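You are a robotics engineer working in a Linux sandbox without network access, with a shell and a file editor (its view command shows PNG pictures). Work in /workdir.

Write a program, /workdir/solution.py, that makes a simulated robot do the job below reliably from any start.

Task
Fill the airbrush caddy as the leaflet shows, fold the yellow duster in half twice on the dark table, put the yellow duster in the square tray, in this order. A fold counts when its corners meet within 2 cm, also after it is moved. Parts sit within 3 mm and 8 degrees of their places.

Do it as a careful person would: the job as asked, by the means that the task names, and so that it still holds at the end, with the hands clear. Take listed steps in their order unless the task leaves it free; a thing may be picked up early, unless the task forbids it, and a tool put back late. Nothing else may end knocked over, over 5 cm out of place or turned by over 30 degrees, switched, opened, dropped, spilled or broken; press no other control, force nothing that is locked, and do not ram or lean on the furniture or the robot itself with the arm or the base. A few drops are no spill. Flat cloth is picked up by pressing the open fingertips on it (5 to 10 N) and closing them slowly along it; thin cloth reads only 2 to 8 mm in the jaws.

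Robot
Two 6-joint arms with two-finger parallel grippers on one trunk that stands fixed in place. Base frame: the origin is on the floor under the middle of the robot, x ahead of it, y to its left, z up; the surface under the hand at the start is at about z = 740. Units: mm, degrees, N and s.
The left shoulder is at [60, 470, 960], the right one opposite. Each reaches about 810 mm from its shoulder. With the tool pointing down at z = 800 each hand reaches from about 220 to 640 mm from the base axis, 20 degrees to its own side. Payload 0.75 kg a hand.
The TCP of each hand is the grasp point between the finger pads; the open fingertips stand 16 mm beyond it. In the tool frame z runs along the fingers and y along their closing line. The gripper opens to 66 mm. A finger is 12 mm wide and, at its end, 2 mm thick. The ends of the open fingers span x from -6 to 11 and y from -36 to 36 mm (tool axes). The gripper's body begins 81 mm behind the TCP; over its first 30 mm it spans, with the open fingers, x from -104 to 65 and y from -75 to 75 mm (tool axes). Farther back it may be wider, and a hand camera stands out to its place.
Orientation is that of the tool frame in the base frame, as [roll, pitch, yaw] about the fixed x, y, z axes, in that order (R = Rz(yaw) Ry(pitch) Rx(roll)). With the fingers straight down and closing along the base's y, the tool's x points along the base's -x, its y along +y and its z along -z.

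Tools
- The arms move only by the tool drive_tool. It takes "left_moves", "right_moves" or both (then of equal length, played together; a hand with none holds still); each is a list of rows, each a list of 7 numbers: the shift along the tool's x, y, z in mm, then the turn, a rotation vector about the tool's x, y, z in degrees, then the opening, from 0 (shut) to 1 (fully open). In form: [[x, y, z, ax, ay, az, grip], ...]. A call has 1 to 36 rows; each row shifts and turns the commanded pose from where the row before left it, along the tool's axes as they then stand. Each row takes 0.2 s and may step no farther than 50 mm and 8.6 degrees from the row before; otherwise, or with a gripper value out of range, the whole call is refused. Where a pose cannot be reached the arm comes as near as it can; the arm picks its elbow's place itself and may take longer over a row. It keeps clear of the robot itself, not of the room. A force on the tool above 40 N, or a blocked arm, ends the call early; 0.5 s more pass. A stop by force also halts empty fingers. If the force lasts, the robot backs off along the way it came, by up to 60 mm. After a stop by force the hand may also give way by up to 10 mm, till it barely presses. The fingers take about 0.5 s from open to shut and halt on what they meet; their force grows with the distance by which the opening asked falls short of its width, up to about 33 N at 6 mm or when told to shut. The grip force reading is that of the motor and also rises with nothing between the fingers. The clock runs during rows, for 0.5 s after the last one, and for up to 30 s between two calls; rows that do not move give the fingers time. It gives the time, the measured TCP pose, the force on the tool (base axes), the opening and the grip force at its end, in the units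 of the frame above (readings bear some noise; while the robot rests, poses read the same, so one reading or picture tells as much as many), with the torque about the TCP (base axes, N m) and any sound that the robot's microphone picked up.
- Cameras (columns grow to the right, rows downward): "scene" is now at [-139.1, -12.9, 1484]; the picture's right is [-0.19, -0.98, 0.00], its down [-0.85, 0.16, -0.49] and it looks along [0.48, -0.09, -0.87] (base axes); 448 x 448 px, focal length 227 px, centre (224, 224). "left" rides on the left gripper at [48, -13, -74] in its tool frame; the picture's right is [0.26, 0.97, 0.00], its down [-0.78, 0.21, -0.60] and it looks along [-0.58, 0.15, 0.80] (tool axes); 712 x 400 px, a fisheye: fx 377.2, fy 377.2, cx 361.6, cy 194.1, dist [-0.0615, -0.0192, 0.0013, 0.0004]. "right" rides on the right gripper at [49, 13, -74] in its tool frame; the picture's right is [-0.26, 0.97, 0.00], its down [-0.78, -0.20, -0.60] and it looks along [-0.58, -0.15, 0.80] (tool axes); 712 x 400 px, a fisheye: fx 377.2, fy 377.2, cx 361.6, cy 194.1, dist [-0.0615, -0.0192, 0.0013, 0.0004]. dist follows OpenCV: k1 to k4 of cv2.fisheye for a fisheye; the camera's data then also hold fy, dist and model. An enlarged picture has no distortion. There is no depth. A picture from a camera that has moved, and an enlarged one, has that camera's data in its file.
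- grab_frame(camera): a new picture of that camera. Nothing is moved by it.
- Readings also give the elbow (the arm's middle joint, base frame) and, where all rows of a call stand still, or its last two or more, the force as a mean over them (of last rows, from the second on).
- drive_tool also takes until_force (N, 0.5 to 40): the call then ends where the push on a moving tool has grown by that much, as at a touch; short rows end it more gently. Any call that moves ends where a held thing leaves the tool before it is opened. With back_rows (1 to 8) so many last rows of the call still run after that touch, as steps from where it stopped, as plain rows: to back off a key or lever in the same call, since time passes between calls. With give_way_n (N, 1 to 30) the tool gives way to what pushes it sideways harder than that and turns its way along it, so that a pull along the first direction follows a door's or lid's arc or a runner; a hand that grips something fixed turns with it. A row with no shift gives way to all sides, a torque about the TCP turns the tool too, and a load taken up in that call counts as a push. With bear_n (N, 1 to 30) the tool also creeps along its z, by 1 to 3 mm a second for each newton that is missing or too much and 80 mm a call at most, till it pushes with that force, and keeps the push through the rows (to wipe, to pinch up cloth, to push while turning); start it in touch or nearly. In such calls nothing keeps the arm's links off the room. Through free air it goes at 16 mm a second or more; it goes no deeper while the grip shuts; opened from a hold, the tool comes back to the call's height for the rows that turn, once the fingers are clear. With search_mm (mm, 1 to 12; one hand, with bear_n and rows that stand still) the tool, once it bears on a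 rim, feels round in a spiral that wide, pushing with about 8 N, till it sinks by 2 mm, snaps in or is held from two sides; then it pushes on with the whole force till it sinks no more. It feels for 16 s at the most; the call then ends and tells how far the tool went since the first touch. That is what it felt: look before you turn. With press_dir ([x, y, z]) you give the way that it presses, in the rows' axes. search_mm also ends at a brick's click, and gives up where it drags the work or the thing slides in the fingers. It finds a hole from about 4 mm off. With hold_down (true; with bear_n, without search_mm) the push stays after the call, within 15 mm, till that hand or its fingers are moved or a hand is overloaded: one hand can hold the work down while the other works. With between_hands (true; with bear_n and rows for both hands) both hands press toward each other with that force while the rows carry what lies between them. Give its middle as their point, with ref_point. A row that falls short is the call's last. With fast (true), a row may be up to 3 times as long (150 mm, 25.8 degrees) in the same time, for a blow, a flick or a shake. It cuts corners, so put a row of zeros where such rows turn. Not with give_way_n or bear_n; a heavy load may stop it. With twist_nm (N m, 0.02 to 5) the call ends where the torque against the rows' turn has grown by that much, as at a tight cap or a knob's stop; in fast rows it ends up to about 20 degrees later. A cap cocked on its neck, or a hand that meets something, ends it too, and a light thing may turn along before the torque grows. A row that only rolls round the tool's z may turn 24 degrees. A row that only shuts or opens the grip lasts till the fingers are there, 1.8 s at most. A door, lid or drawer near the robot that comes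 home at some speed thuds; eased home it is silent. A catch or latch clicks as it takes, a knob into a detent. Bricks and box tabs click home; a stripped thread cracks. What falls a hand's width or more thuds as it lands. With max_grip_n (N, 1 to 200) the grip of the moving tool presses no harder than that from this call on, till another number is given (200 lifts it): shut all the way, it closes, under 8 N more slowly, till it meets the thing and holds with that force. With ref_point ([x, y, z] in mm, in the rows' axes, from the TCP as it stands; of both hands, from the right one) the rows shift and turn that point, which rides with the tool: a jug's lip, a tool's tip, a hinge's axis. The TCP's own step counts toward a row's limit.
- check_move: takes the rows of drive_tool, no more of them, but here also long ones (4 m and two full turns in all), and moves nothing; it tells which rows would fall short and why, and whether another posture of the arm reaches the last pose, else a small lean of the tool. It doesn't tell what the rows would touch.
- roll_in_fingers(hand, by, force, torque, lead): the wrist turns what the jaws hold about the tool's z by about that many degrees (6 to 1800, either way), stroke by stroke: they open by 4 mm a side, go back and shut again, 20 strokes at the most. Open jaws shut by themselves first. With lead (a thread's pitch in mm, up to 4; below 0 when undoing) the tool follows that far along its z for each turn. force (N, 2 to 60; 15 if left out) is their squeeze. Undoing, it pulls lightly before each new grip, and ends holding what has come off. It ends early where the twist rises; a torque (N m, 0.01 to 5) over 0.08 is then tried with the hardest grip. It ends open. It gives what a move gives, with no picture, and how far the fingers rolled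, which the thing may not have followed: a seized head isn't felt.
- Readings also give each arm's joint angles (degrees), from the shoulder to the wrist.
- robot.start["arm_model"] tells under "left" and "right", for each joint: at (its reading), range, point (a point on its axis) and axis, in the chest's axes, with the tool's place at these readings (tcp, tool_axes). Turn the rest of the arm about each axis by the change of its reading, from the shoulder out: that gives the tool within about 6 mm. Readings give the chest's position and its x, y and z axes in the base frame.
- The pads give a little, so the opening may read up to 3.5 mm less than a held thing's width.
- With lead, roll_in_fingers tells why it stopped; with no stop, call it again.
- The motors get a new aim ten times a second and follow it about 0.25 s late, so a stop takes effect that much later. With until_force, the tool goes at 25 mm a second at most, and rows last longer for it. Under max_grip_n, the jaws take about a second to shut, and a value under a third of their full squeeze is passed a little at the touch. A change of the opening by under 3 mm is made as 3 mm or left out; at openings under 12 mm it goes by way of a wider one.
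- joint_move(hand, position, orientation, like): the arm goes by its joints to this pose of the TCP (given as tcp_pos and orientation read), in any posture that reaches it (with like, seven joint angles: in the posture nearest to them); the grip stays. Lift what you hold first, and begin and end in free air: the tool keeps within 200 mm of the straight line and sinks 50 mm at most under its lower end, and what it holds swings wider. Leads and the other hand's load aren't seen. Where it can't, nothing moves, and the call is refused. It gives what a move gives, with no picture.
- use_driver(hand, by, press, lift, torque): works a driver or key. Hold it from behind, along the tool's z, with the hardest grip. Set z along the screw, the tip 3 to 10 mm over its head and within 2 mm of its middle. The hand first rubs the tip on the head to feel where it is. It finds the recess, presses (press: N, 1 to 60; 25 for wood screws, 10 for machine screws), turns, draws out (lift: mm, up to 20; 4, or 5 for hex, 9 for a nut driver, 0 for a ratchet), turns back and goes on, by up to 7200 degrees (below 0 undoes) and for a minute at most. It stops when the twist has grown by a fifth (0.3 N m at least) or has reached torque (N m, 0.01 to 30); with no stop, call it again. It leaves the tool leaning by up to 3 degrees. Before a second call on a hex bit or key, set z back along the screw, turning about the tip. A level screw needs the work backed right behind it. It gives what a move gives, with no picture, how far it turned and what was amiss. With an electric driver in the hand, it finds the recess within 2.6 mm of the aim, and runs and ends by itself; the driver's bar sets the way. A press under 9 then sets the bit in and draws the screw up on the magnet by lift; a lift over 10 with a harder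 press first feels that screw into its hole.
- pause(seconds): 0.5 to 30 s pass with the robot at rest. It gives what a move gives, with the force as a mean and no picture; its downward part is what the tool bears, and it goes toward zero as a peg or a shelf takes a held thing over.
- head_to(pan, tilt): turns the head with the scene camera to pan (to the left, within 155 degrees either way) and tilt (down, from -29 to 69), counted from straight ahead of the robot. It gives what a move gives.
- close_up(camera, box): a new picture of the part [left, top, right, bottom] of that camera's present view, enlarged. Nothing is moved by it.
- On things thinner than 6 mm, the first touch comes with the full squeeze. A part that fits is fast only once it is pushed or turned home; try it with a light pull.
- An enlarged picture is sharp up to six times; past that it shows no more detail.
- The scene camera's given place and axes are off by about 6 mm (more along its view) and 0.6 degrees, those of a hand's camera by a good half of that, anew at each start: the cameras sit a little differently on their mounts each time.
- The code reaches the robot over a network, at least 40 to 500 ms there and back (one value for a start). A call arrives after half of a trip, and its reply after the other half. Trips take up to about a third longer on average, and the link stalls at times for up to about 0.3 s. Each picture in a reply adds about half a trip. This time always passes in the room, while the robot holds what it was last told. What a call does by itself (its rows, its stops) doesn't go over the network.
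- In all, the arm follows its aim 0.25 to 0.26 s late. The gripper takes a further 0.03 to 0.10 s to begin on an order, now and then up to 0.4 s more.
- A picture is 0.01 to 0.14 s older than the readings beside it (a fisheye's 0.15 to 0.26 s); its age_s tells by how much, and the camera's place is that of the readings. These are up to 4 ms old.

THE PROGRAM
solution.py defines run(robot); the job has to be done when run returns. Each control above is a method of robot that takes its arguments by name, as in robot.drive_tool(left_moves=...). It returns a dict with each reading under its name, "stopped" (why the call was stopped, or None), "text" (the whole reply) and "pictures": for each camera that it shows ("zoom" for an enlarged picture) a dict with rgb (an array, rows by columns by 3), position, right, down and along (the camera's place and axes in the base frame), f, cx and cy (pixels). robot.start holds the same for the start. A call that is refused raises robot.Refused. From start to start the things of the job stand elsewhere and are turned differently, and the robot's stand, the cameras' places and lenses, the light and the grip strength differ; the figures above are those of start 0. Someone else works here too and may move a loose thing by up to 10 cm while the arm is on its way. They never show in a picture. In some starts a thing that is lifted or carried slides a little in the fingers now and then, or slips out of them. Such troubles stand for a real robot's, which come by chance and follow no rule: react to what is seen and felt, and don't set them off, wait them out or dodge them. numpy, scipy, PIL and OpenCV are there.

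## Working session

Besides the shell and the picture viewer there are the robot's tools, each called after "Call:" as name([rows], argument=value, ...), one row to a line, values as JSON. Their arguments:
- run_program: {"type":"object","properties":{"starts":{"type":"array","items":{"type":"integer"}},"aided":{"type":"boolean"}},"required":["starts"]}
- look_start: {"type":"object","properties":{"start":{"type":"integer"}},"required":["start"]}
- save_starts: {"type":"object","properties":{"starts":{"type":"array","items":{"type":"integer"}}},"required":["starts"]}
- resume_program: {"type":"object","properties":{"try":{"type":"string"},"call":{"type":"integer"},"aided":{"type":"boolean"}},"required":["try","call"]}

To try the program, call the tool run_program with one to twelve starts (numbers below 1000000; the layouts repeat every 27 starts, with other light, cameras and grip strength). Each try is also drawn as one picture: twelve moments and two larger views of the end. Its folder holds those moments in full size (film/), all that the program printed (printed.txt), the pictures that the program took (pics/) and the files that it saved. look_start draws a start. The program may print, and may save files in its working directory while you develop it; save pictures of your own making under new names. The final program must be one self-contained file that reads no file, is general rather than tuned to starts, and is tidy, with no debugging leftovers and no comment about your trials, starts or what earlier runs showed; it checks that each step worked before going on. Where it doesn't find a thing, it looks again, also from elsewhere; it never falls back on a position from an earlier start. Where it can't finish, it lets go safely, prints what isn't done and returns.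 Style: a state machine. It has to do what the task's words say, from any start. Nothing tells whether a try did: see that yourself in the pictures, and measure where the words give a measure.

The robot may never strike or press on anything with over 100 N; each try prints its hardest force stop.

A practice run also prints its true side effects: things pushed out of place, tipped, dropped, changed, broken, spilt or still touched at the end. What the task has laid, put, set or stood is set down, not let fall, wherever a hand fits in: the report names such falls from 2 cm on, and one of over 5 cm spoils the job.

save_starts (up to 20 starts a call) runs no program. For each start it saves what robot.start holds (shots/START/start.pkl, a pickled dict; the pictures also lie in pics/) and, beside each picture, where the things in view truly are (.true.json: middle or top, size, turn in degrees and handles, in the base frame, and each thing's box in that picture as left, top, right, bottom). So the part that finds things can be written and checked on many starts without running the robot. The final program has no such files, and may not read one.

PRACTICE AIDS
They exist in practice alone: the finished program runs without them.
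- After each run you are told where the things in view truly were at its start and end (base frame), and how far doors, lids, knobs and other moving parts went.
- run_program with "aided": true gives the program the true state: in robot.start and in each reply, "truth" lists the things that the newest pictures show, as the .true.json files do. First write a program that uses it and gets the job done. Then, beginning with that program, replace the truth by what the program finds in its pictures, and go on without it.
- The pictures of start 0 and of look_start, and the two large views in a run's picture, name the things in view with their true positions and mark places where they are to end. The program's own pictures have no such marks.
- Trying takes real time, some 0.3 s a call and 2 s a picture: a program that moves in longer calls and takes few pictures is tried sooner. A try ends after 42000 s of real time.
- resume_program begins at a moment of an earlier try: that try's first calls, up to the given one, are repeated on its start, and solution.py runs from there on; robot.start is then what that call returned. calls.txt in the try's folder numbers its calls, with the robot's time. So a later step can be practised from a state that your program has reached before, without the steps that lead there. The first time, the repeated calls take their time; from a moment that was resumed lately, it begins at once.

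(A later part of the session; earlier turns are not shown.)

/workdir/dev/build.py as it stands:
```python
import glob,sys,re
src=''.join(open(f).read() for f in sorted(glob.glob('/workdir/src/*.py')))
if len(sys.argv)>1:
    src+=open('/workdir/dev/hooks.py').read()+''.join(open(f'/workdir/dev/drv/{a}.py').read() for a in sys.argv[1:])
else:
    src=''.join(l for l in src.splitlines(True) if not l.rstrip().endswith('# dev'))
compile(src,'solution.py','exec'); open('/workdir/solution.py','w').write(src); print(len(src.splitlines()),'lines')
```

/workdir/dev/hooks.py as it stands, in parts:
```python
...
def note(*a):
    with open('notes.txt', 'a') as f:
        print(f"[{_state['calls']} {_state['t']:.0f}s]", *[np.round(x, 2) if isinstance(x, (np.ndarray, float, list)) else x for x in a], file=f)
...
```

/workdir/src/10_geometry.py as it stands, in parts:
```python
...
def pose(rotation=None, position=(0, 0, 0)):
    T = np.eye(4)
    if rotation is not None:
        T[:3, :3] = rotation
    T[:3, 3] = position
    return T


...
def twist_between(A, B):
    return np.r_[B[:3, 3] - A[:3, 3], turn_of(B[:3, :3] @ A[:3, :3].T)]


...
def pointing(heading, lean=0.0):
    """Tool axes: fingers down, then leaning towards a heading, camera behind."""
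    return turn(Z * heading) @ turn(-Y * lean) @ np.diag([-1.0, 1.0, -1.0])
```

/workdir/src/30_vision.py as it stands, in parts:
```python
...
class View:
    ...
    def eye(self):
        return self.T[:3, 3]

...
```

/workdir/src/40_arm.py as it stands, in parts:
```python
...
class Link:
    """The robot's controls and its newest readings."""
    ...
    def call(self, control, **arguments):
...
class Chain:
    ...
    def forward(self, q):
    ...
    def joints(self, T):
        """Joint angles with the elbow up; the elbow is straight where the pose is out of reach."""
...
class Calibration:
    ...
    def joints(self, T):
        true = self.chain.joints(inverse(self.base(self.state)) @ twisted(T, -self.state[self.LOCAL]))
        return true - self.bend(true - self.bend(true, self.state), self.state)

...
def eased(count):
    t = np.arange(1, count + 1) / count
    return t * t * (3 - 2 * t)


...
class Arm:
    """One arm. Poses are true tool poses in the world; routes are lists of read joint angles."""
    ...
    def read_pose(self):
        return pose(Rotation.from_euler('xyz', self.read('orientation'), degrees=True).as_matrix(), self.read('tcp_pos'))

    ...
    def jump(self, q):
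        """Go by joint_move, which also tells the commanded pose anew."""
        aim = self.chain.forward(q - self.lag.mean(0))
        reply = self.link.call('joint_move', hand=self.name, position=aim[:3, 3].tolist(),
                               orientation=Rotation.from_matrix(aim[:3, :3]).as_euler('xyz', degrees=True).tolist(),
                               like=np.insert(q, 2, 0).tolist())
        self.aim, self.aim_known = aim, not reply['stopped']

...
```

View /workdir/dev/a.png

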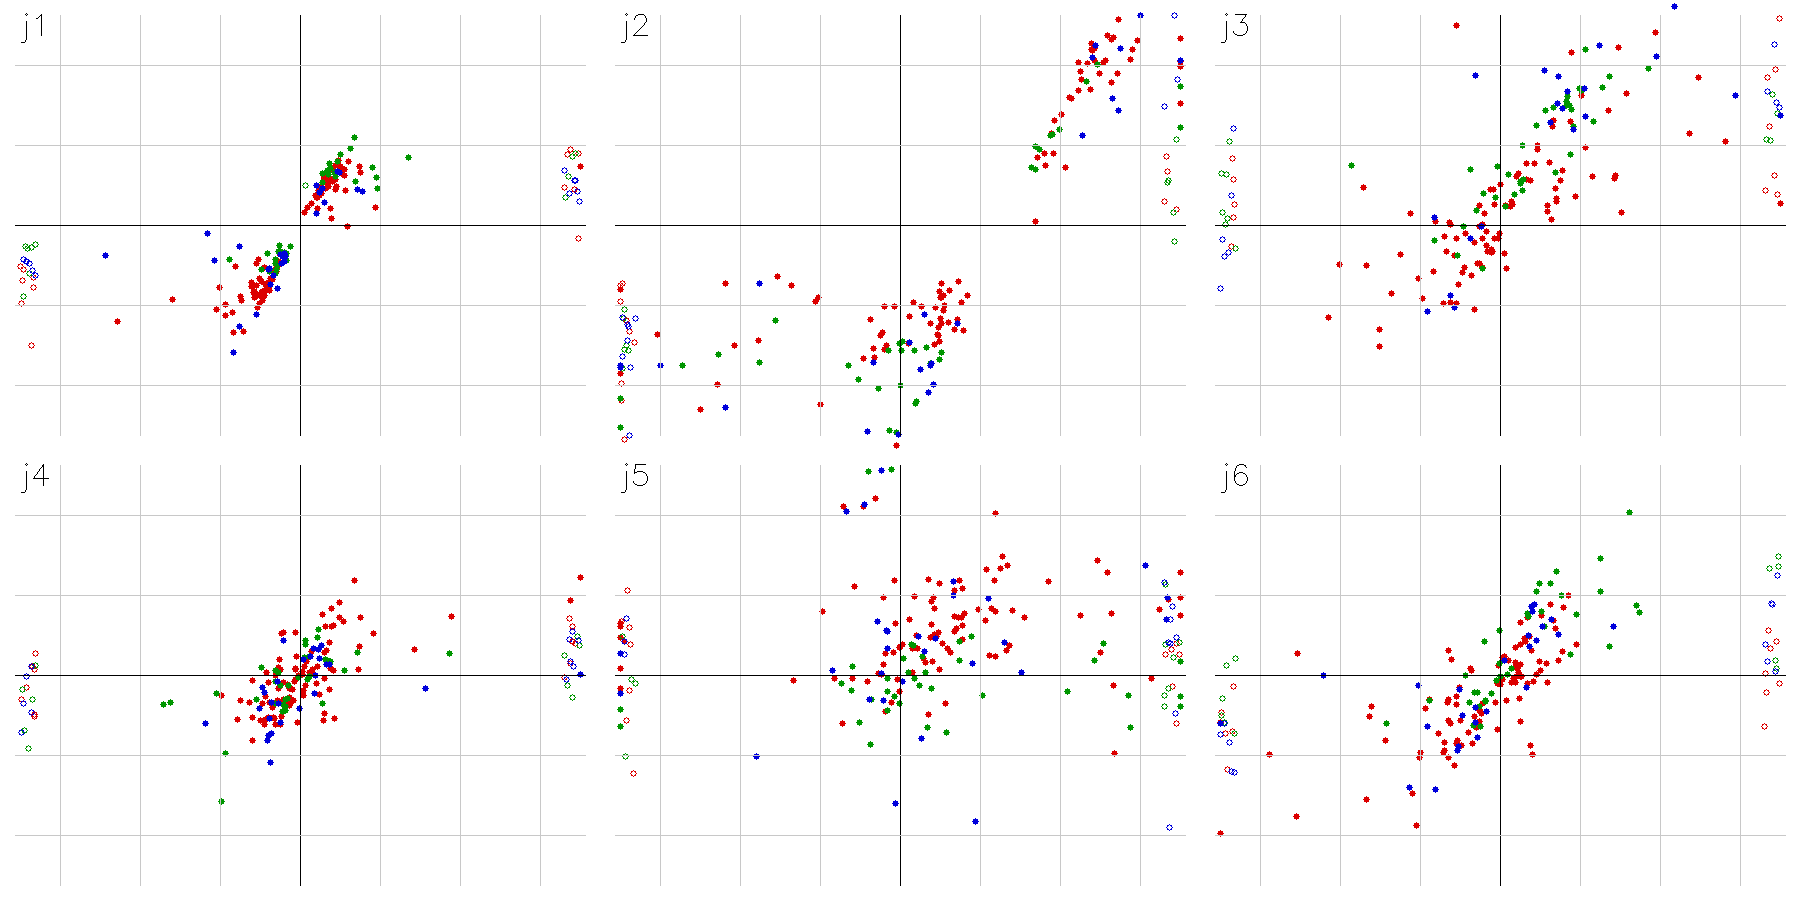

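```bash
cd /workdir && cat > dev/drv/steps.py <<'E'
def run(robot):
    link = Link(robot); a = Arm(link, 'left'); c = a.chain
    q = c.joints(pose(pointing(-20), (560, 300, 900))); a.jump(q); q = c.joints(a.aim)
    def go(qs, tag):
        rows = []
        for qq in qs:
            T = c.forward(qq); tw = twist_between(a.aim, T); rows.append([*map(float, tw[:3] @ a.aim[:3, :3]), *map(float, tw[3:] @ a.aim[:3, :3]), 1.0]); a.aim = T
        link.call('drive_tool', left_moves=rows); note(tag, c.joints(a.read_pose()) - q0, qs[-1] - q0)
    q0 = q.copy()
    for k in range(4): go([q], 'zero')
    for j, st in ((4, .1), (2, .15), (0, .1), (3, .1)):
        for d in (1, -1):
            for k in range(12): q = q + np.eye(6)[j] * st * d; go([q], f'j{j+1}')
    A = np.array([.8, 1.6, 1.2, .6, .6, .8])
    for k in range(8):
        go([q + np.random.normal(size=6) * .8] * 2, 'off')
        go([q + A * (-1) ** i * (1 - i / 8) for i in range(9)], 'dither')
    for k in range(8):
        s = np.random.choice([-1, 1], 6) * 0 + 1
        go([q - A * 1.5] * 2 + [q - A * 1.5 * (1 - t) for t in eased(8)], 'approach')
E
python dev/build.py steps
```

```text
1411 lines
```

Call:
run_program(starts=[12])

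```text
start 12: the program ran to its end; ended at 143 s after 125 calls; force stops 0; side effects: none; picture: runs/009_start12/film.png
truly, at the start (base frame, mm): airbrush middle [317.0, 280.0, 756.0], turned -90.0 degrees; red paint bottle middle [391.0, 379.0, 781.0], turned 141.0 degrees; yellow paint bottle middle [347.0, 387.0, 781.0], turned -83.0 degrees; blue paint bottle middle [443.0, 371.0, 781.0], turned -36.0 degrees; green paint bottle middle [380.0, 314.0, 781.0], turned -179.0 degrees; cleaner bottle middle [317.0, 162.0, 784.0], turned -107.0 degrees; large colour cup middle [392.0, 258.0, 765.0], turned 36.0 degrees; small colour cup middle [474.0, 15.0, 754.0], turned -45.0 degrees; moisture trap middle [485.0, 67.0, 763.0], turned 167.0 degrees; brass hose coupler middle [261.0, 223.0, 755.0], turned -148.0 degrees; nozzle pot middle [349.0, 429.0, 764.0], turned -155.0 degrees; needle oil bottle middle [527.0, 453.0, 761.0], turned -162.0 degrees; yellow duster middle [422.0, -24.0, 741.0], its own corners [[555.0, -160.0, 741.0], [559.0, 100.0, 741.0], [296.0, 107.0, 741.0], [292.0, -153.0, 741.0]], 100% lying open; dark table top [500.0, 0.0, 740.0], turned -90.0 degrees; square tray top [421.0, -295.0, 744.0], turned 90.0 degrees; airbrush project board middle [461.0, 290.0, 745.0], turned -90.0 degrees
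truly, at the end (base frame, mm): airbrush middle [317.0, 280.0, 756.0], turned -90.0 degrees; red paint bottle middle [391.0, 379.0, 781.0], turned 141.0 degrees; yellow paint bottle middle [347.0, 387.0, 781.0], turned -83.0 degrees; blue paint bottle middle [443.0, 371.0, 781.0], turned -36.0 degrees; green paint bottle middle [380.0, 314.0, 781.0], turned -179.0 degrees; cleaner bottle middle [317.0, 162.0, 784.0], turned -107.0 degrees; large colour cup middle [392.0, 258.0, 765.0], turned 36.0 degrees; small colour cup middle [474.0, 15.0, 754.0], turned -45.0 degrees; moisture trap middle [485.0, 67.0, 763.0], turned 167.0 degrees; brass hose coupler middle [261.0, 223.0, 755.0], turned -148.0 degrees; nozzle pot middle [349.0, 429.0, 764.0], turned -155.0 degrees; needle oil bottle middle [527.0, 453.0, 761.0], turned -162.0 degrees; yellow duster middle [422.0, -24.0, 741.0], its own corners [[555.0, -160.0, 741.0], [559.0, 100.0, 741.0], [296.0, 107.0, 741.0], [292.0, -153.0, 741.0]], 100% lying open; dark table top [500.0, 0.0, 740.0], turned -90.0 degrees; square tray top [421.0, -295.0, 744.0], turned 90.0 degrees; airbrush caddy middle [552.0, 290.0, 760.0], turned -90.0 degrees
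```

```bash
cd /workdir/runs && grep -v off 009_start12/notes.txt | awk '{ $1=""; $2=""; print }' | cut -d']' -f1 | awk 'NR<=52 || NR>100' | tr -d '[' | paste - - | column -t
```

```text
bash: column: command not found
```

```bash
cd /workdir; cat runs/009_start12/notes.txt | head -150; wc -l src/*.py; cat dev/drv/steps.py
```

```text
[2 2s] zero [ 0.34  0.37  1.21 -0.1  -0.18  0.46] [0. 0. 0. 0. 0. 0.]
[3 3s] zero [ 0.32  0.32  1.3  -0.1  -0.32  0.44] [0. 0. 0. 0. 0. 0.]
[4 4s] zero [ 0.31  0.36  1.21 -0.1  -0.27  0.43] [0. 0. 0. 0. 0. 0.]
[5 5s] zero [ 0.31  0.38  1.17 -0.1  -0.25  0.42] [0. 0. 0. 0. 0. 0.]
[6 6s] j5 [ 0.31  0.57  0.8  -0.1   0.23  0.43] [0.  0.  0.  0.  0.1 0. ]
[7 7s] j5 [ 0.31  0.6   0.76 -0.1   0.24  0.43] [0.  0.  0.  0.  0.2 0. ]
[8 8s] j5 [ 0.32  0.61  0.71 -0.1   0.18  0.33] [0.  0.  0.  0.  0.3 0. ]
[9 9s] j5 [ 0.28  0.6   0.73 -0.    0.27  0.18] [0.  0.  0.  0.  0.4 0. ]
[10 10s] j5 [ 0.28  0.63  0.7  -0.    0.27  0.18] [0.  0.  0.  0.  0.5 0. ]
[11 10s] j5 [ 0.24  0.65  0.64 -0.    0.41  0.14] [0.  0.  0.  0.  0.6 0. ]
[12 11s] j5 [ 0.23  0.65  0.67 -0.    0.39  0.13] [0.  0.  0.  0.  0.7 0. ]
[13 12s] j5 [ 0.24  0.63  0.7  -0.01  0.67  0.14] [0.  0.  0.  0.  0.8 0. ]
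[14 13s] j5 [ 0.23  0.64  0.68 -0.01  0.68  0.03] [0.  0.  0.  0.  0.9 0. ]
[15 14s] j5 [ 0.2   0.83  0.33  0.08  1.24 -0.01] [0. 0. 0. 0. 1. 0.]
[16 15s] j5 [ 0.19  0.76  0.45  0.09  1.09 -0.02] [0.  0.  0.  0.  1.1 0. ]
[17 16s] j5 [ 0.19  0.82  0.35  0.09  0.92 -0.03] [0.  0.  0.  0.  1.2 0. ]
[18 17s] j5 [ 0.18  0.82  0.38  0.09  0.9  -0.04] [0.  0.  0.  0.  1.1 0. ]
[19 18s] j5 [ 0.17  0.82  0.41  0.09  0.88 -0.05] [0. 0. 0. 0. 1. 0.]
[20 19s] j5 [ 0.17  0.82  0.42  0.09  0.86 -0.05] [0.  0.  0.  0.  0.9 0. ]
[21 20s] j5 [ 0.17  0.86  0.35  0.09  1.09 -0.05] [0.  0.  0.  0.  0.8 0. ]
[22 20s] j5 [ 0.15  0.87  0.32  0.09  1.1  -0.06] [0.  0.  0.  0.  0.7 0. ]
[23 21s] j5 [ 0.17  1.    0.26  0.09  1.03 -0.04] [0.  0.  0.  0.  0.6 0. ]
[24 22s] j5 [ 0.17  1.03  0.22  0.09  1.05 -0.05] [0.  0.  0.  0.  0.5 0. ]
[25 23s] j5 [ 0.17  1.17 -0.03  0.09  1.06 -0.05] [0.  0.  0.  0.  0.4 0. ]
[26 24s] j5 [ 0.14  1.14 -0.06 -0.    0.62 -0.06] [0.  0.  0.  0.  0.3 0. ]
[27 25s] j5 [ 0.13  1.08  0.06 -0.    0.46 -0.07] [0.  0.  0.  0.  0.2 0. ]
[28 26s] j5 [ 0.13  1.11  0.02 -0.    0.47 -0.07] [0.  0.  0.  0.  0.1 0. ]
[29 27s] j5 [ 0.13  1.13 -0.02 -0.    0.49 -0.07] [0. 0. 0. 0. 0. 0.]
[30 28s] j3 [ 0.12  1.2   0.19 -0.    0.22 -0.08] [0.   0.   0.15 0.   0.   0.  ]
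[31 29s] j3 [ 0.13  1.14  0.74 -0.   -0.28 -0.07] [0.  0.  0.3 0.  0.  0. ]
[32 30s] j3 [ 0.1   1.16  1.29 -0.01 -0.55 -0.1 ] [0.   0.   0.45 0.   0.   0.  ]
[33 31s] j3 [ 0.1   1.18  1.31 -0.01 -0.49 -0.1 ] [0.  0.  0.6 0.  0.  0. ]
[34 32s] j3 [ 0.08  1.15  1.57  0.08 -0.02 -0.13] [0.   0.   0.75 0.   0.   0.  ]
[35 32s] j3 [ 0.11  1.22  1.37  0.08  0.02 -0.1 ] [0.  0.  0.9 0.  0.  0. ]
[36 33s] j3 [ 0.11  1.16  1.49  0.08 -0.14 -0.11] [0.   0.   1.05 0.   0.   0.  ]
[37 34s] j3 [ 0.1   1.15  1.72  0.08 -0.17 -0.12] [0.  0.  1.2 0.  0.  0. ]
[38 35s] j3 [ 0.11  1.12  1.79  0.07 -0.1  -0.11] [0.   0.   1.35 0.   0.   0.  ]
[39 36s] j3 [ 0.09  1.15  1.84  0.08 -0.29 -0.12] [0.  0.  1.5 0.  0.  0. ]
[40 37s] j3 [ 0.07  1.12  2.06 -0.14 -0.18 -0.1 ] [0.   0.   1.65 0.   0.   0.  ]
[41 38s] j3 [ 0.07  1.12  2.07 -0.14 -0.2  -0.1 ] [0.  0.  1.8 0.  0.  0. ]
[42 39s] j3 [ 0.07  1.16  2.01 -0.14  0.03 -0.1 ] [0.   0.   1.65 0.   0.   0.  ]
[43 40s] j3 [ 0.11  1.09  2.11 -0.15  0.4  -0.06] [0.  0.  1.5 0.  0.  0. ]
[44 41s] j3 [ 0.07  1.1   2.04  0.06  0.07 -0.14] [0.   0.   1.35 0.   0.   0.  ]
[45 42s] j3 [ 0.07  1.11  1.97  0.06  0.13 -0.24] [0.  0.  1.2 0.  0.  0. ]
[46 42s] j3 [ 0.06  1.19  1.72 -0.04  0.19 -0.23] [0.   0.   1.05 0.   0.   0.  ]
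[47 43s] j3 [ 0.07  1.14  1.53 -0.04  0.33 -0.22] [0.  0.  0.9 0.  0.  0. ]
[48 44s] j3 [ 0.09  1.14  1.25 -0.12  0.4   0.21] [0.   0.   0.75 0.   0.   0.  ]
[49 45s] j3 [ 0.09  1.13  1.26  0.09 -0.19  0.17] [0.  0.  0.6 0.  0.  0. ]
[50 46s] j3 [ 0.09  1.09  1.34  0.09 -0.13  0.17] [0.   0.   0.45 0.   0.   0.  ]
[51 47s] j3 [ 0.09  1.08  1.33 -0.01 -0.11  0.2 ] [0.  0.  0.3 0.  0.  0. ]
[52 48s] j3 [ 0.07  1.12  1.   -0.01  0.17  0.17] [0.   0.   0.15 0.   0.   0.  ]
[53 49s] j3 [ 0.07  1.08  0.52 -0.01  0.5   0.17] [0. 0. 0. 0. 0. 0.]
[54 50s] j1 [ 0.06  1.12  0.43 -0.01  0.55  0.16] [0.1 0.  0.  0.  0.  0. ]
[55 50s] j1 [ 0.06  1.12  0.4  -0.1   0.08  0.18] [0.2 0.  0.  0.  0.  0. ]
[56 51s] j1 [ 0.06  1.12  0.4  -0.1   0.08  0.18] [0.3 0.  0.  0.  0.  0. ]
[57 52s] j1 [ 0.09  1.14  0.37 -0.1   0.09  0.1 ] [0.4 0.  0.  0.  0.  0. ]
[58 53s] j1 [ 0.2   1.1   0.47 -0.1   0.02  0.11] [0.5 0.  0.  0.  0.  0. ]
[59 54s] j1 [ 0.25  1.15  0.38 -0.1   0.17  0.17] [0.6 0.  0.  0.  0.  0. ]
[60 55s] j1 [ 0.41  1.1   0.46 -0.11  0.24  0.13] [0.7 0.  0.  0.  0.  0. ]
[61 56s] j1 [ 0.53  1.1   0.46 -0.1   0.04  0.15] [0.8 0.  0.  0.  0.  0. ]
[62 57s] j1 [ 0.6   1.08  0.49 -0.1   0.02  0.12] [0.9 0.  0.  0.  0.  0. ]
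[63 58s] j1 [ 0.6   1.09  0.55 -0.1  -0.15  0.12] [1. 0. 0. 0. 0. 0.]
[64 59s] j1 [ 0.81  1.14  0.76 -0.1  -0.2   0.13] [1.1 0.  0.  0.  0.  0. ]
[65 60s] j1 [ 0.83  1.16  0.73 -0.11 -0.09  0.15] [1.2 0.  0.  0.  0.  0. ]
[66 60s] j1 [ 0.84  1.14  0.73 -0.11  0.02  0.16] [1.1 0.  0.  0.  0.  0. ]
[67 61s] j1 [ 0.84  1.12  0.76 -0.11  0.02  0.17] [1. 0. 0. 0. 0. 0.]
[68 62s] j1 [ 0.83  1.14  0.7  -0.11  0.26  0.15] [0.9 0.  0.  0.  0.  0. ]
[69 63s] j1 [ 0.81  1.08  0.78  0.1  -0.16 -0.  ] [0.8 0.  0.  0.  0.  0. ]
[70 64s] j1 [ 0.8   1.19  0.56  0.09  0.26 -0.01] [0.7 0.  0.  0.  0.  0. ]
[71 65s] j1 [ 0.75  1.12  0.69  0.09  0.19 -0.17] [0.6 0.  0.  0.  0.  0. ]
[72 66s] j1 [ 0.72  1.08  0.73 -0.01  0.09 -0.08] [0.5 0.  0.  0.  0.  0. ]
[73 67s] j1 [ 0.68  1.05  0.8  -0.01  0.05 -0.12] [0.4 0.  0.  0.  0.  0. ]
[74 68s] j1 [ 0.62  1.07  0.77 -0.   -0.14 -0.08] [0.3 0.  0.  0.  0.  0. ]
[75 69s] j1 [ 0.46  1.11  0.66 -0.   -0.17 -0.14] [0.2 0.  0.  0.  0.  0. ]
[76 70s] j1 [ 0.45  1.07  0.73 -0.   -0.2  -0.15] [0.1 0.  0.  0.  0.  0. ]
[77 71s] j1 [ 0.28  1.04  0.78  0.   -0.22 -0.12] [0. 0. 0. 0. 0. 0.]
[78 72s] j4 [ 0.3   1.11  0.68 -0.01  0.11 -0.1 ] [0.  0.  0.  0.1 0.  0. ]
[79 72s] j4 [ 0.29  1.14  0.6  -0.    0.06 -0.11] [0.  0.  0.  0.2 0.  0. ]
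[80 73s] j4 [ 0.28  1.05  0.7   0.3  -0.05 -0.08] [0.  0.  0.  0.3 0.  0. ]
[81 74s] j4 [ 0.28  1.07  0.66  0.3  -0.03 -0.08] [0.  0.  0.  0.4 0.  0. ]
[82 75s] j4 [ 0.28  1.07  0.66  0.3  -0.03 -0.08] [0.  0.  0.  0.5 0.  0. ]
[83 76s] j4 [ 0.27  1.07  0.68  0.3  -0.04  0.01] [0.  0.  0.  0.6 0.  0. ]
[84 77s] j4 [ 0.26  1.09  0.64  0.3  -0.02  0.  ] [0.  0.  0.  0.7 0.  0. ]
[85 78s] j4 [ 0.26  1.16  0.55  0.61 -0.1  -0.06] [0.  0.  0.  0.8 0.  0. ]
[86 79s] j4 [ 0.26  1.18  0.51  0.61 -0.08  0.04] [0.  0.  0.  0.9 0.  0. ]
[87 80s] j4 [ 0.26  1.18  0.51  0.61 -0.08  0.04] [0. 0. 0. 1. 0. 0.]
[88 80s] j4 [ 0.25  1.16  0.61  0.61 -0.26  0.03] [0.  0.  0.  1.1 0.  0. ]
[89 82s] j4 [0.24 1.02 0.82 1.11 0.18 0.03] [0.  0.  0.  1.2 0.  0. ]
[90 82s] j4 [0.24 1.06 0.71 1.11 0.25 0.03] [0.  0.  0.  1.1 0.  0. ]
[91 83s] j4 [ 0.14  1.08  0.68  1.02 -0.14 -0.06] [0. 0. 0. 1. 0. 0.]
[92 84s] j4 [ 0.12  1.09  0.66  1.02 -0.13 -0.08] [0.  0.  0.  0.9 0.  0. ]
[93 85s] j4 [ 0.12  1.04  0.77  1.02 -0.29 -0.08] [0.  0.  0.  0.8 0.  0. ]
[94 86s] j4 [ 0.11  1.03  0.79  1.02 -0.3  -0.09] [0.  0.  0.  0.7 0.  0. ]
[95 87s] j4 [ 0.09  1.11  0.7   0.6   0.11 -0.13] [0.  0.  0.  0.6 0.  0. ]
[96 88s] j4 [ 0.07  1.04  0.8   0.6   0.07 -0.14] [0.  0.  0.  0.5 0.  0. ]
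[97 89s] j4 [ 0.07  1.06  0.74  0.6   0.11 -0.15] [0.  0.  0.  0.4 0.  0. ]
[98 90s] j4 [ 0.07  1.05  0.75  0.61  0.02 -0.15] [0.  0.  0.  0.3 0.  0. ]
[99 90s] j4 [ 0.05  1.07  0.71  0.6   0.13 -0.16] [0.  0.  0.  0.2 0.  0. ]
[100 91s] j4 [ 0.06  1.05  0.69 -0.    0.06 -0.14] [0.  0.  0.  0.1 0.  0. ]
[101 92s] j4 [ 0.06  1.07  0.65 -0.    0.08 -0.14] [ 0.  0.  0. -0.  0.  0.]
[102 93s] off [ 0.7   1.06  1.85  0.08 -0.4  -0.22] [ 1.08 -0.5   1.6   0.23 -0.21 -0.44]
[103 96s] dither [-0.05  1.08  0.58 -0.11  0.14 -0.13] [ 0.  0.  0. -0.  0.  0.]
[104 97s] off [ 2.06  1.07  0.56 -1.01  1.08  1.83] [ 1.97 -0.65  0.47 -0.89  0.93  1.9 ]
[105 100s] dither [ 0.11  1.91 -0.09 -0.01  0.18  0.21] [ 0.  0.  0. -0.  0.  0.]
[106 100s] off [ 0.83  0.89  0.73  1.26 -0.98 -0.93] [ 1.13 -0.47 -1.14  1.45  0.02 -1.09]
[107 103s] dither [-0.37  0.92  0.33 -0.09 -0.06 -0.06] [ 0.  0.  0. -0.  0.  0.]
[108 104s] off [-0.42  1.51  0.52  0.56  0.9  -1.02] [-0.7   0.87  0.15  0.6   0.78 -1.1 ]
[109 107s] dither [-0.16  1.09  0.64  0.09  0.27 -0.18] [ 0.  0.  0. -0.  0.  0.]
[110 108s] off [-0.78  1.06 -0.38  0.09  1.22 -0.89] [-0.79  0.17 -1.36 -0.2   1.4  -0.52]
[111 110s] dither [-0.21  1.64  0.46 -0.02  0.2  -0.1 ] [ 0.  0.  0. -0.  0.  0.]
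[112 111s] off [-0.54  1.66  1.25 -0.02 -0.61 -0.14] [-0.92  0.03  0.72 -0.09 -0.59 -0.38]
[113 114s] dither [-0.18  1.53  0.4  -0.01  0.16  0.02] [ 0.  0.  0. -0.  0.  0.]
[114 115s] off [-0.6   1.35  2.01 -0.86  0.03  0.06] [-0.85 -0.41  1.3  -1.08  0.2   0.34]
[115 118s] dither [ 0.07  1.09  0.74 -0.   -0.02  0.07] [ 0.  0.  0. -0.  0.  0.]
[116 119s] off [-1.11  1.37  0.84  0.01 -0.9  -0.11] [-1.17  1.04 -0.28 -0.14 -0.27  0.08]
[117 121s] dither [-0.08  0.79  1.27 -0.01 -0.16  0.13] [ 0.  0.  0. -0.  0.  0.]
[118 124s] approach [-0.16  0.4   0.59  0.12 -0.29 -0.09] [ 0.  0.  0. -0.  0.  0.]
[119 127s] approach [-0.23  0.24  0.85  0.02 -0.39 -0.23] [ 0.  0.  0. -0.  0.  0.]
[120 129s] approach [-0.08  0.57  0.42  0.02 -0.19  0.02] [ 0.  0.  0. -0.  0.  0.]
[121 132s] approach [-0.27  0.73  0.38 -0.19 -0.22 -0.03] [ 0.  0.  0. -0.  0.  0.]
[122 135s] approach [-0.25  0.31  0.81  0.02 -0.52 -0.05] [ 0.  0.  0. -0.  0.  0.]
[123 138s] approach [-0.06  0.32  0.88 -0.19 -0.51  0.08] [ 0.  0.  0. -0.  0.  0.]
[124 140s] approach [-0.13  0.45  0.4  -0.19 -0.25  0.31] [ 0.  0.  0. -0.  0.  0.]
[125 143s] approach [-0.02  0.25  1.14 -0.19 -0.79  0.22] [ 0.  0.  0. -0.  0.  0.]
  112 src/10_geometry.py
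  272 src/20_shapes.py
  246 src/30_vision.py
  315 src/40_arm.py
  249 src/50_plan.py
  163 src/60_parts.py
 1357 total
def run(robot):
    link = Link(robot); a = Arm(link, 'left'); c = a.chain
    q = c.joints(pose(pointing(-20), (560, 300, 900))); a.jump(q); q = c.joints(a.aim)
    def go(qs, tag):
        rows = []
        for qq in qs:
            T = c.forward(qq); tw = twist_between(a.aim, T); rows.append([*map(float, tw[:3] @ a.aim[:3, :3]), *map(float, tw[3:] @ a.aim[:3, :3]), 1.0]); a.aim = T
        link.call('drive_tool', left_moves=rows); note(tag, c.joints(a.read_pose()) - q0, qs[-1] - q0)
    q0 = q.copy()
    for k in range(4): go([q], 'zero')
    for j, st in ((4, .1), (2, .15), (0, .1), (3, .1)):
        for d in (1, -1):
            for k in range(12): q = q + np.eye(6)[j] * st * d; go([q], f'j{j+1}')
    A = np.array([.8, 1.6, 1.2, .6, .6, .8])
    for k in range(8):
        go([q + np.random.normal(size=6) * .8] * 2, 'off')
        go([q + A * (-1) ** i * (1 - i / 8) for i in range(9)], 'dither')
    for k in range(8):
        s = np.random.choice([-1, 1], 6) * 0 + 1
        go([q - A * 1.5] * 2 + [q - A * 1.5 * (1 - t) for t in eased(8)], 'approach')
```

```bash
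cd /workdir; cat src/10_geometry.py src/20_shapes.py
```

```text
"""Fill the airbrush caddy, fold the duster twice and lay it in the tray.

Units are mm and degrees. A pose is a 4x4 matrix. A twist is a shift and a
rotation vector, in world axes, about the origin of the pose it applies to.
The world is the robot's base frame as the levelled scene camera sees it.
"""
import itertools

import cv2
import numpy as np
from scipy.linalg import block_diag
from scipy.spatial.transform import Rotation

cv2.setNumThreads(1)

X, Y, Z = np.eye(3)
RAD = np.pi / 180


# ---------------------------------------------------------------- geometry

def norm(v):
    return np.linalg.norm(v, axis=-1)


def unit(v):
    v = np.asarray(v, float)
    return v / np.maximum(norm(v), 1e-9)[..., None]


def turn(vector):
    return cv2.Rodrigues(np.asarray(vector, float) * RAD)[0]


def turn_of(matrix):
    return Rotation.from_matrix(matrix).as_rotvec() / RAD


def angle(a, b):
    return np.arccos(np.clip(unit(a) @ unit(b), -1, 1)) / RAD


def bearing(v):
    return np.arctan2(v[1], v[0]) / RAD


def towards(heading):
    return np.array([np.cos(heading * RAD), np.sin(heading * RAD), 0.0])


def wrap(degrees):
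    return (degrees + 180) % 360 - 180


def pose(rotation=None, position=(0, 0, 0)):
    T = np.eye(4)
    if rotation is not None:
        T[:3, :3] = rotation
    T[:3, 3] = position
    return T


def inverse(T):
    return pose(T[:3, :3].T, -T[:3, :3].T @ T[:3, 3])


def carry(T, points):
    return np.asarray(points) @ T[:3, :3].T + T[:3, 3]


def shifted(T, shift):
    T = T.copy()
    T[..., :3, 3] += shift
    return T


def twisted(T, twist):
    T = shifted(T, twist[:3])
    T[..., :3, :3] = turn(twist[3:]) @ T[..., :3, :3]
    return T


def twist_between(A, B):
    return np.r_[B[:3, 3] - A[:3, 3], turn_of(B[:3, :3] @ A[:3, :3].T)]


def lever(arm):
    """The matrix that restates a twist about a point `arm` away."""
    M = np.eye(6)
    M[:3, 3:] = np.cross(np.eye(3), arm).T * RAD
    return M


def swing(a, b):
    """The shortest rotation that takes direction a to direction b."""
    axis = np.cross(a, b)
    if norm(axis) < 1e-6:
        axis = np.cross(a, X if abs(unit(a)[0]) < 0.7 else Y)
    return turn(unit(axis) * angle(a, b))


def spread(shift, tilt, axes=None):
    """Covariance of a twist from standard deviations along the given axes."""
    B = np.diag(np.r_[np.ones(3) * shift, np.ones(3) * tilt])
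    if axes is not None:
        B = np.kron(np.eye(2), axes) @ B
    return B @ B.T


def pointing(heading, lean=0.0):
    """Tool axes: fingers down, then leaning towards a heading, camera behind."""
    return turn(Z * heading) @ turn(-Y * lean) @ np.diag([-1.0, 1.0, -1.0])


# ------------------------------------------------------------------ shapes
# A shape gives its signed distance, the edges and the coloured surface that
# an eye may see, and a sphere (middle, reach) that holds it.

TABLE_Z = 740.0
BOARD_Z = 750.0


def ring_points(radius, height, step, least=8):
    a = np.linspace(0, 2 * np.pi, max(least, int(2 * np.pi * radius / step)), endpoint=False)
    out = np.c_[np.cos(a), np.sin(a), 0 * a]
    return out * radius + Z * height, np.cross(Z, out)


def line_points(a, b, step):
    a, b = np.array(a, float), np.array(b, float)
    count = max(1, int(round(norm(b - a) / step)))
    along = (np.arange(count)[:, None] + 0.5) / count
    return a + along * (b - a), np.tile(unit(b - a), (count, 1))


def joined(pieces):
    return tuple(np.concatenate(column) for column in zip(*pieces))


def box_distance(points, low, high):
    out = np.maximum(np.array(low) - points, points - np.array(high))
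    return norm(np.maximum(out, 0)) + np.minimum(out.max(-1), 0)


class Round:
    """A body of revolution about z. Each profile row holds a radius, a height
    and the material from there to the next row."""

    def __init__(self, profile, faint=()):
        self.r = np.array([row[0] for row in profile], float)
        self.z = np.array([row[1] for row in profile], float)
        self.materials = [row[2] for row in profile[:-1]]
        self.rims = [i for i in range(len(profile)) if self.r[i] > 0 and i not in faint]
        self.radius, self.height = self.r.max(), self.z.max()
        self.middle = Z * (self.z.min() + self.height) / 2
        self.reach = np.hypot(self.radius, np.ptp(self.z) / 2)

    def distance(self, points):
        z = points[..., 2]
        side = np.hypot(points[..., 0], points[..., 1]) - np.interp(z, self.z[1:-1], self.r[1:-1])
        end = np.maximum(self.z[0] - z, z - self.height)
        return np.hypot(np.maximum(side, 0), np.maximum(end, 0)) + np.minimum(np.maximum(side, end), 0)

    def edges(self, eye, step):
        pieces = [ring_points(self.r[i], self.z[i], step) for i in self.rims]
        for r0, z0, r1, z1 in zip(self.r, self.z, self.r[1:], self.z[1:]):
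            if z1 - z0 < 2.5:
                continue
            cosine = (r0 + (eye[2] - z0) * (r1 - r0) / (z1 - z0)) / max(np.hypot(*eye[:2]), 1e-6)
            if abs(cosine) < 1:
                for side in (1, -1):
                    out = towards(bearing(eye) + side * np.arccos(cosine) / RAD)
                    pieces.append(line_points(out * r0 + Z * z0, out * r1 + Z * z1, step))
        return joined(pieces)

    def surface(self, step, eye=None):
        points, materials = [], []
        for r0, z0, r1, z1, material in zip(self.r, self.z, self.r[1:], self.z[1:], self.materials):
            for r, _, z in line_points((r0, 0, z0), (r1, 0, z1), step)[0]:
                ring = ring_points(r, z, step, least=3)[0]
                if eye is not None:
                    normal = unit(unit(ring * (1, 1, 0)) * (z1 - z0) - Z * (r1 - r0))
                    ring = ring[(normal * unit(eye - ring)).sum(1) > 0.35]
                points.append(ring)
                materials += [material] * len(ring)
        return np.concatenate(points), np.array(materials)


class Compound:
    """Several shapes, each at its own pose."""

    def __init__(self, members, middle, reach):
        self.members = [(shape, T, inverse(T)) for shape, T in members]
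        self.middle, self.reach = np.array(middle, float), reach

    def distance(self, points):
        return np.min([shape.distance(carry(back, points)) for shape, _, back in self.members], 0)

    def edges(self, eye, step):
        pieces = []
        for shape, T, back in self.members:
            points, tangents = shape.edges(carry(back, eye), step)
            pieces.append((carry(T, points), tangents @ T[:3, :3].T))
        return joined(pieces)

    def surface(self, step, eye=None):
        pieces = []
        for shape, T, back in self.members:
            points, materials = shape.surface(step, None if eye is None else carry(back, eye))
            pieces.append((carry(T, points), materials))
        return joined(pieces)


class Block:
    """A box whose edges are those of its top."""

    def __init__(self, low, high):
        self.low, self.high = np.array(low, float), np.array(high, float)
        self.middle, self.reach = (self.low + self.high) / 2, norm(self.high - self.low) / 2

    def distance(self, points):
        return box_distance(points, self.low, self.high)

    def edges(self, eye, step):
        (x0, y0, _), (x1, y1, z) = self.low, self.high
        corners = [(x0, y0, z), (x1, y0, z), (x1, y1, z), (x0, y1, z), (x0, y0, z)]
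        return joined([line_points(a, b, 2 * step) for a, b in zip(corners, corners[1:])])


def standing(radius, foot, *rows, faint=()):
    """A round part with a chamfered foot, given from the chamfer upwards."""
    return Round([(0, 0, foot), (radius - 1.1, 0, foot), (radius, 1.1, foot), *rows, (0, rows[-1][1], None)],
                 faint=(1, *(3 + i for i in faint)))


def bottle(colour, radius=12, shoulder=41):
    return standing(radius, colour, (radius, 7, colour + ' label'), (radius, 28, colour), (radius, shoulder, colour),
                    (8.2, shoulder + 3, colour), (8.2, shoulder + 13, colour), (4, shoulder + 15, colour),
                    (3, shoulder + 21, colour), faint=(0, 1))


def cup(radius, height):
    return standing(radius, 'mirror', (radius, height - 4.5, 'steel'), (3, height - 2.5, 'mirror'),
                    (2, height, 'steel'))


# The airbrush lies along its x axis, nose first; its air valve points along y.
BARREL = Round([(0, -75, 'red'), (3.6, -75, 'red'), (6.45, -39.5, 'red'), (6.45, -8, 'mirror'),
                (6.35, 44, 'mirror'), (2.3, 75, 'mirror'), (0, 75, None)], faint=(2, 4))
VALVE = Round([(0, 3, 'mirror'), (6.35, 3, 'mirror'), (6.35, 24, 'mirror'), (5.1, 24, 'mirror'),
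               (5.1, 32, 'mirror'), (0, 32, None)], faint=(1, 3))
BARREL_AXIS, VALVE_AXIS = pose(turn(Y * 90)), pose(turn(-X * 90), X * 17)
AIRBRUSH = Compound([(BARREL, BARREL_AXIS), (VALVE, VALVE_AXIS)], (0, 0, 0), 76)

# The round parts in the leaflet's order: shape, ring colour, and the place and
# radius of the hole on the caddy (x away from its front, y to the left).
KIT = {
    'moisture trap': (standing(10.5, 'teal', (10.5, 26, 'black'), (10.5, 38, 'black'), (5, 38, 'black'),
                               (5, 45, 'black'), faint=(2,)),
                      'black', (4, 15.2), 10.9),
    'small colour cup': (cup(8.5, 27), 'grey', (4, 55.2), 8.95),
    'large colour cup': (cup(13, 30), 'grey', (4, 98.2), 13.45),
    'needle oil bottle': (standing(8.45, 'purple', (8.45, 4, 'purple label'), (8.45, 16, 'purple'),
                                   (8.45, 23, 'purple'), (8.2, 33.5, 'purple'), (4, 36, 'purple'),
                                   (3, 42, 'purple'), faint=(0, 1, 2)),
                          'purple', (4, -101.8), 8.9),
    'nozzle pot': (standing(9.5, 'orange', (9.5, 18, 'orange'), (9.5, 27, 'orange'), (8.6, 28, 'orange'),
                            faint=(0, 2)),
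                   'orange', (4, -61.8), 9.9),
    'brass hose coupler': (standing(7, 'brass', (7, 16, 'brass'), (7, 29, 'brass'), (6.5, 30, 'brass'),
                                    (2.8, 30, 'bore'), faint=(1,)),
                           'brass', (4, -23.8), 7.45),
    'cleaner bottle': (bottle('white', 15, 47), 'white', (49.8, 94.2), 15.55),
    'green paint bottle': (bottle('green'), 'green', (49.8, -97.8), 12.3),
    'blue paint bottle': (bottle('blue'), 'blue', (49.8, -50.8), 12.3),
    'yellow paint bottle': (bottle('yellow'), 'yellow', (49.8, -3.8), 12.3),
    'red paint bottle': (bottle('red'), 'red', (49.8, 43.2), 12.3),
}


class Caddy:
    """The caddy, with its origin under its middle at the height of the board."""
    TOP, SHELF, FLOOR, RING_WIDTH = 21.0, 13.0, 9.0, 3.5
    GROOVE = pose(turn(Z * 90), (-36.9, 1.0, FLOOR + 6.45))
    SHELF_EDGE = [(-16.2, 120), (-72.2, 120), (-72.2, 25.9), (-44.3, 25.9), (-44.3, 76.7), (-29.5, 76.7),
                  (-29.5, -76.7), (-44.3, -76.7), (-44.3, 10.7), (-72.2, 10.7), (-72.2, -120), (-16.2, -120)]
    middle, reach = Z * 10, 141

    def __init__(self):
        self.rack = Block((-16.2, -120, 0), (73.8, 120, self.TOP))
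        self.shelf = Block((-72.2, -120, 0), (-16.2, 120, self.SHELF))

    def distance(self, points):
        return np.minimum(self.rack.distance(points), self.shelf.distance(points))

    def edges(self, eye, step):
        pieces = [self.rack.edges(eye, step)]
        for a, b in zip(self.SHELF_EDGE, self.SHELF_EDGE[1:]):
            pieces.append(line_points((*a, self.SHELF), (*b, self.SHELF), 2 * step))
        for _, _, (x, y), radius in KIT.values():
            for r in (radius, radius + self.RING_WIDTH):
                points, tangents = ring_points(r, self.TOP, step)
                pieces.append((points + (x, y, 0), tangents))
        return joined(pieces)


CADDY = Caddy()
BOARD = Block((-170, -150, -10), (170, 150, 0))
BOARD_FROM_CADDY = pose(position=(-91, 0, 0))


class Fingers:
    """Both fingers at one opening, in the tool frame."""
    TIP = 16.0
    DEPTHS = np.array([0, 58, 64, 76, 85, 97.0])
    BACK = np.array([-1, -21.5, -27, -31, -22, -22.0])
    FRONT = np.array([8.5, 20.7, 29, 32, 22, 22.0])
    middle, reach = -Z * 33, 85

    def __init__(self, opening):
        self.half = opening / 2 + 0.5

    def section(self, depth):
        """Spans in x and in |y| at a depth behind the fingertips."""
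        return (np.interp(depth, self.DEPTHS, self.BACK), np.interp(depth, self.DEPTHS, self.FRONT),
                self.half + 0.09 * depth, self.half + np.minimum(2.9 + 0.41 * depth, 27))

    def distance(self, points):
        x, y, depth = points[..., 0], abs(points[..., 1]), self.TIP - points[..., 2]
        back, front, inner, outer = self.section(np.clip(depth, 0, None))
        return np.max([back - x, x - front, inner - y, y - outer, -depth], 0)

    def points(self):
        out = []
        for depth in (0, 5, 10, 16, 23, 30, 38, 46, 55, 64, 76, 88):
            back, front, inner, outer = self.section(depth)
            for x in np.linspace(back, front, 2 + depth // 20):
                out += [(x, side * y, self.TIP - depth) for side in (1, -1) for y in (inner, outer)]
        return np.array(out)


class Fingertips:
    """The outline of the fingers' ends as the hand camera sees it."""
    middle, reach = Z * Fingers.TIP, 0

    def __init__(self, opening):
        self.fingers = Fingers(opening)

    def edges(self, eye, step):
        (back, front, inner, outer), far = self.fingers.section(0), self.fingers.section(32)
        tip = Fingers.TIP
        return joined([line_points(np.multiply(a, (1, side, 1)), np.multiply(b, (1, side, 1)), 1) for side in (1, -1)
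                       for a, b in (((back, inner, tip), (far[0], far[2], tip - 32)),
                                    ((front, outer, tip), (far[1], far[3], tip - 32)),
                                    ((back + 0.5, inner, tip), (front - 0.5, inner, tip)))])


def hand_points(side):
    """Points on the rail, the hand camera, the mount opposite it and the wrist."""
    rail = [(x, y, -81) for x in (-22, -7, 7, 22) for y in np.linspace(-76, 76, 11)]
    plate = [(x, y, -107) for x in (-36, 36) for y in np.linspace(-76, 76, 11)]
    camera = [(x, y - 15 * side, z) for x, z in ((42, -83), (48, -74), (57, -70), (63, -78), (68, -87))
              for y in (-10, 0, 10)]
    mount = [(x, y, z) for x, z in ((-37, -86), (-60, -112), (-74, -106), (-87, -100), (-100, -94), (-114, -118))
             for y in (-21, -7, 7, 21)]
    wrist = [(x, y, z) for x in (-30, 30) for y in (-30, 0, 30) for z in (-135, -170, -205)]
    return np.array(rail + plate + camera + mount + wrist, float)


class Thing:
    """A shape at a pose."""

    def __init__(self, name, shape, T):
        self.name, self.shape, self.T = name, shape, T

    def at(self, T):
        return Thing(self.name, self.shape, T)

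    @property
    def middle(self):
        return carry(self.T, self.shape.middle)

    def distance(self, points):
        return self.shape.distance(carry(inverse(self.T), points))
```

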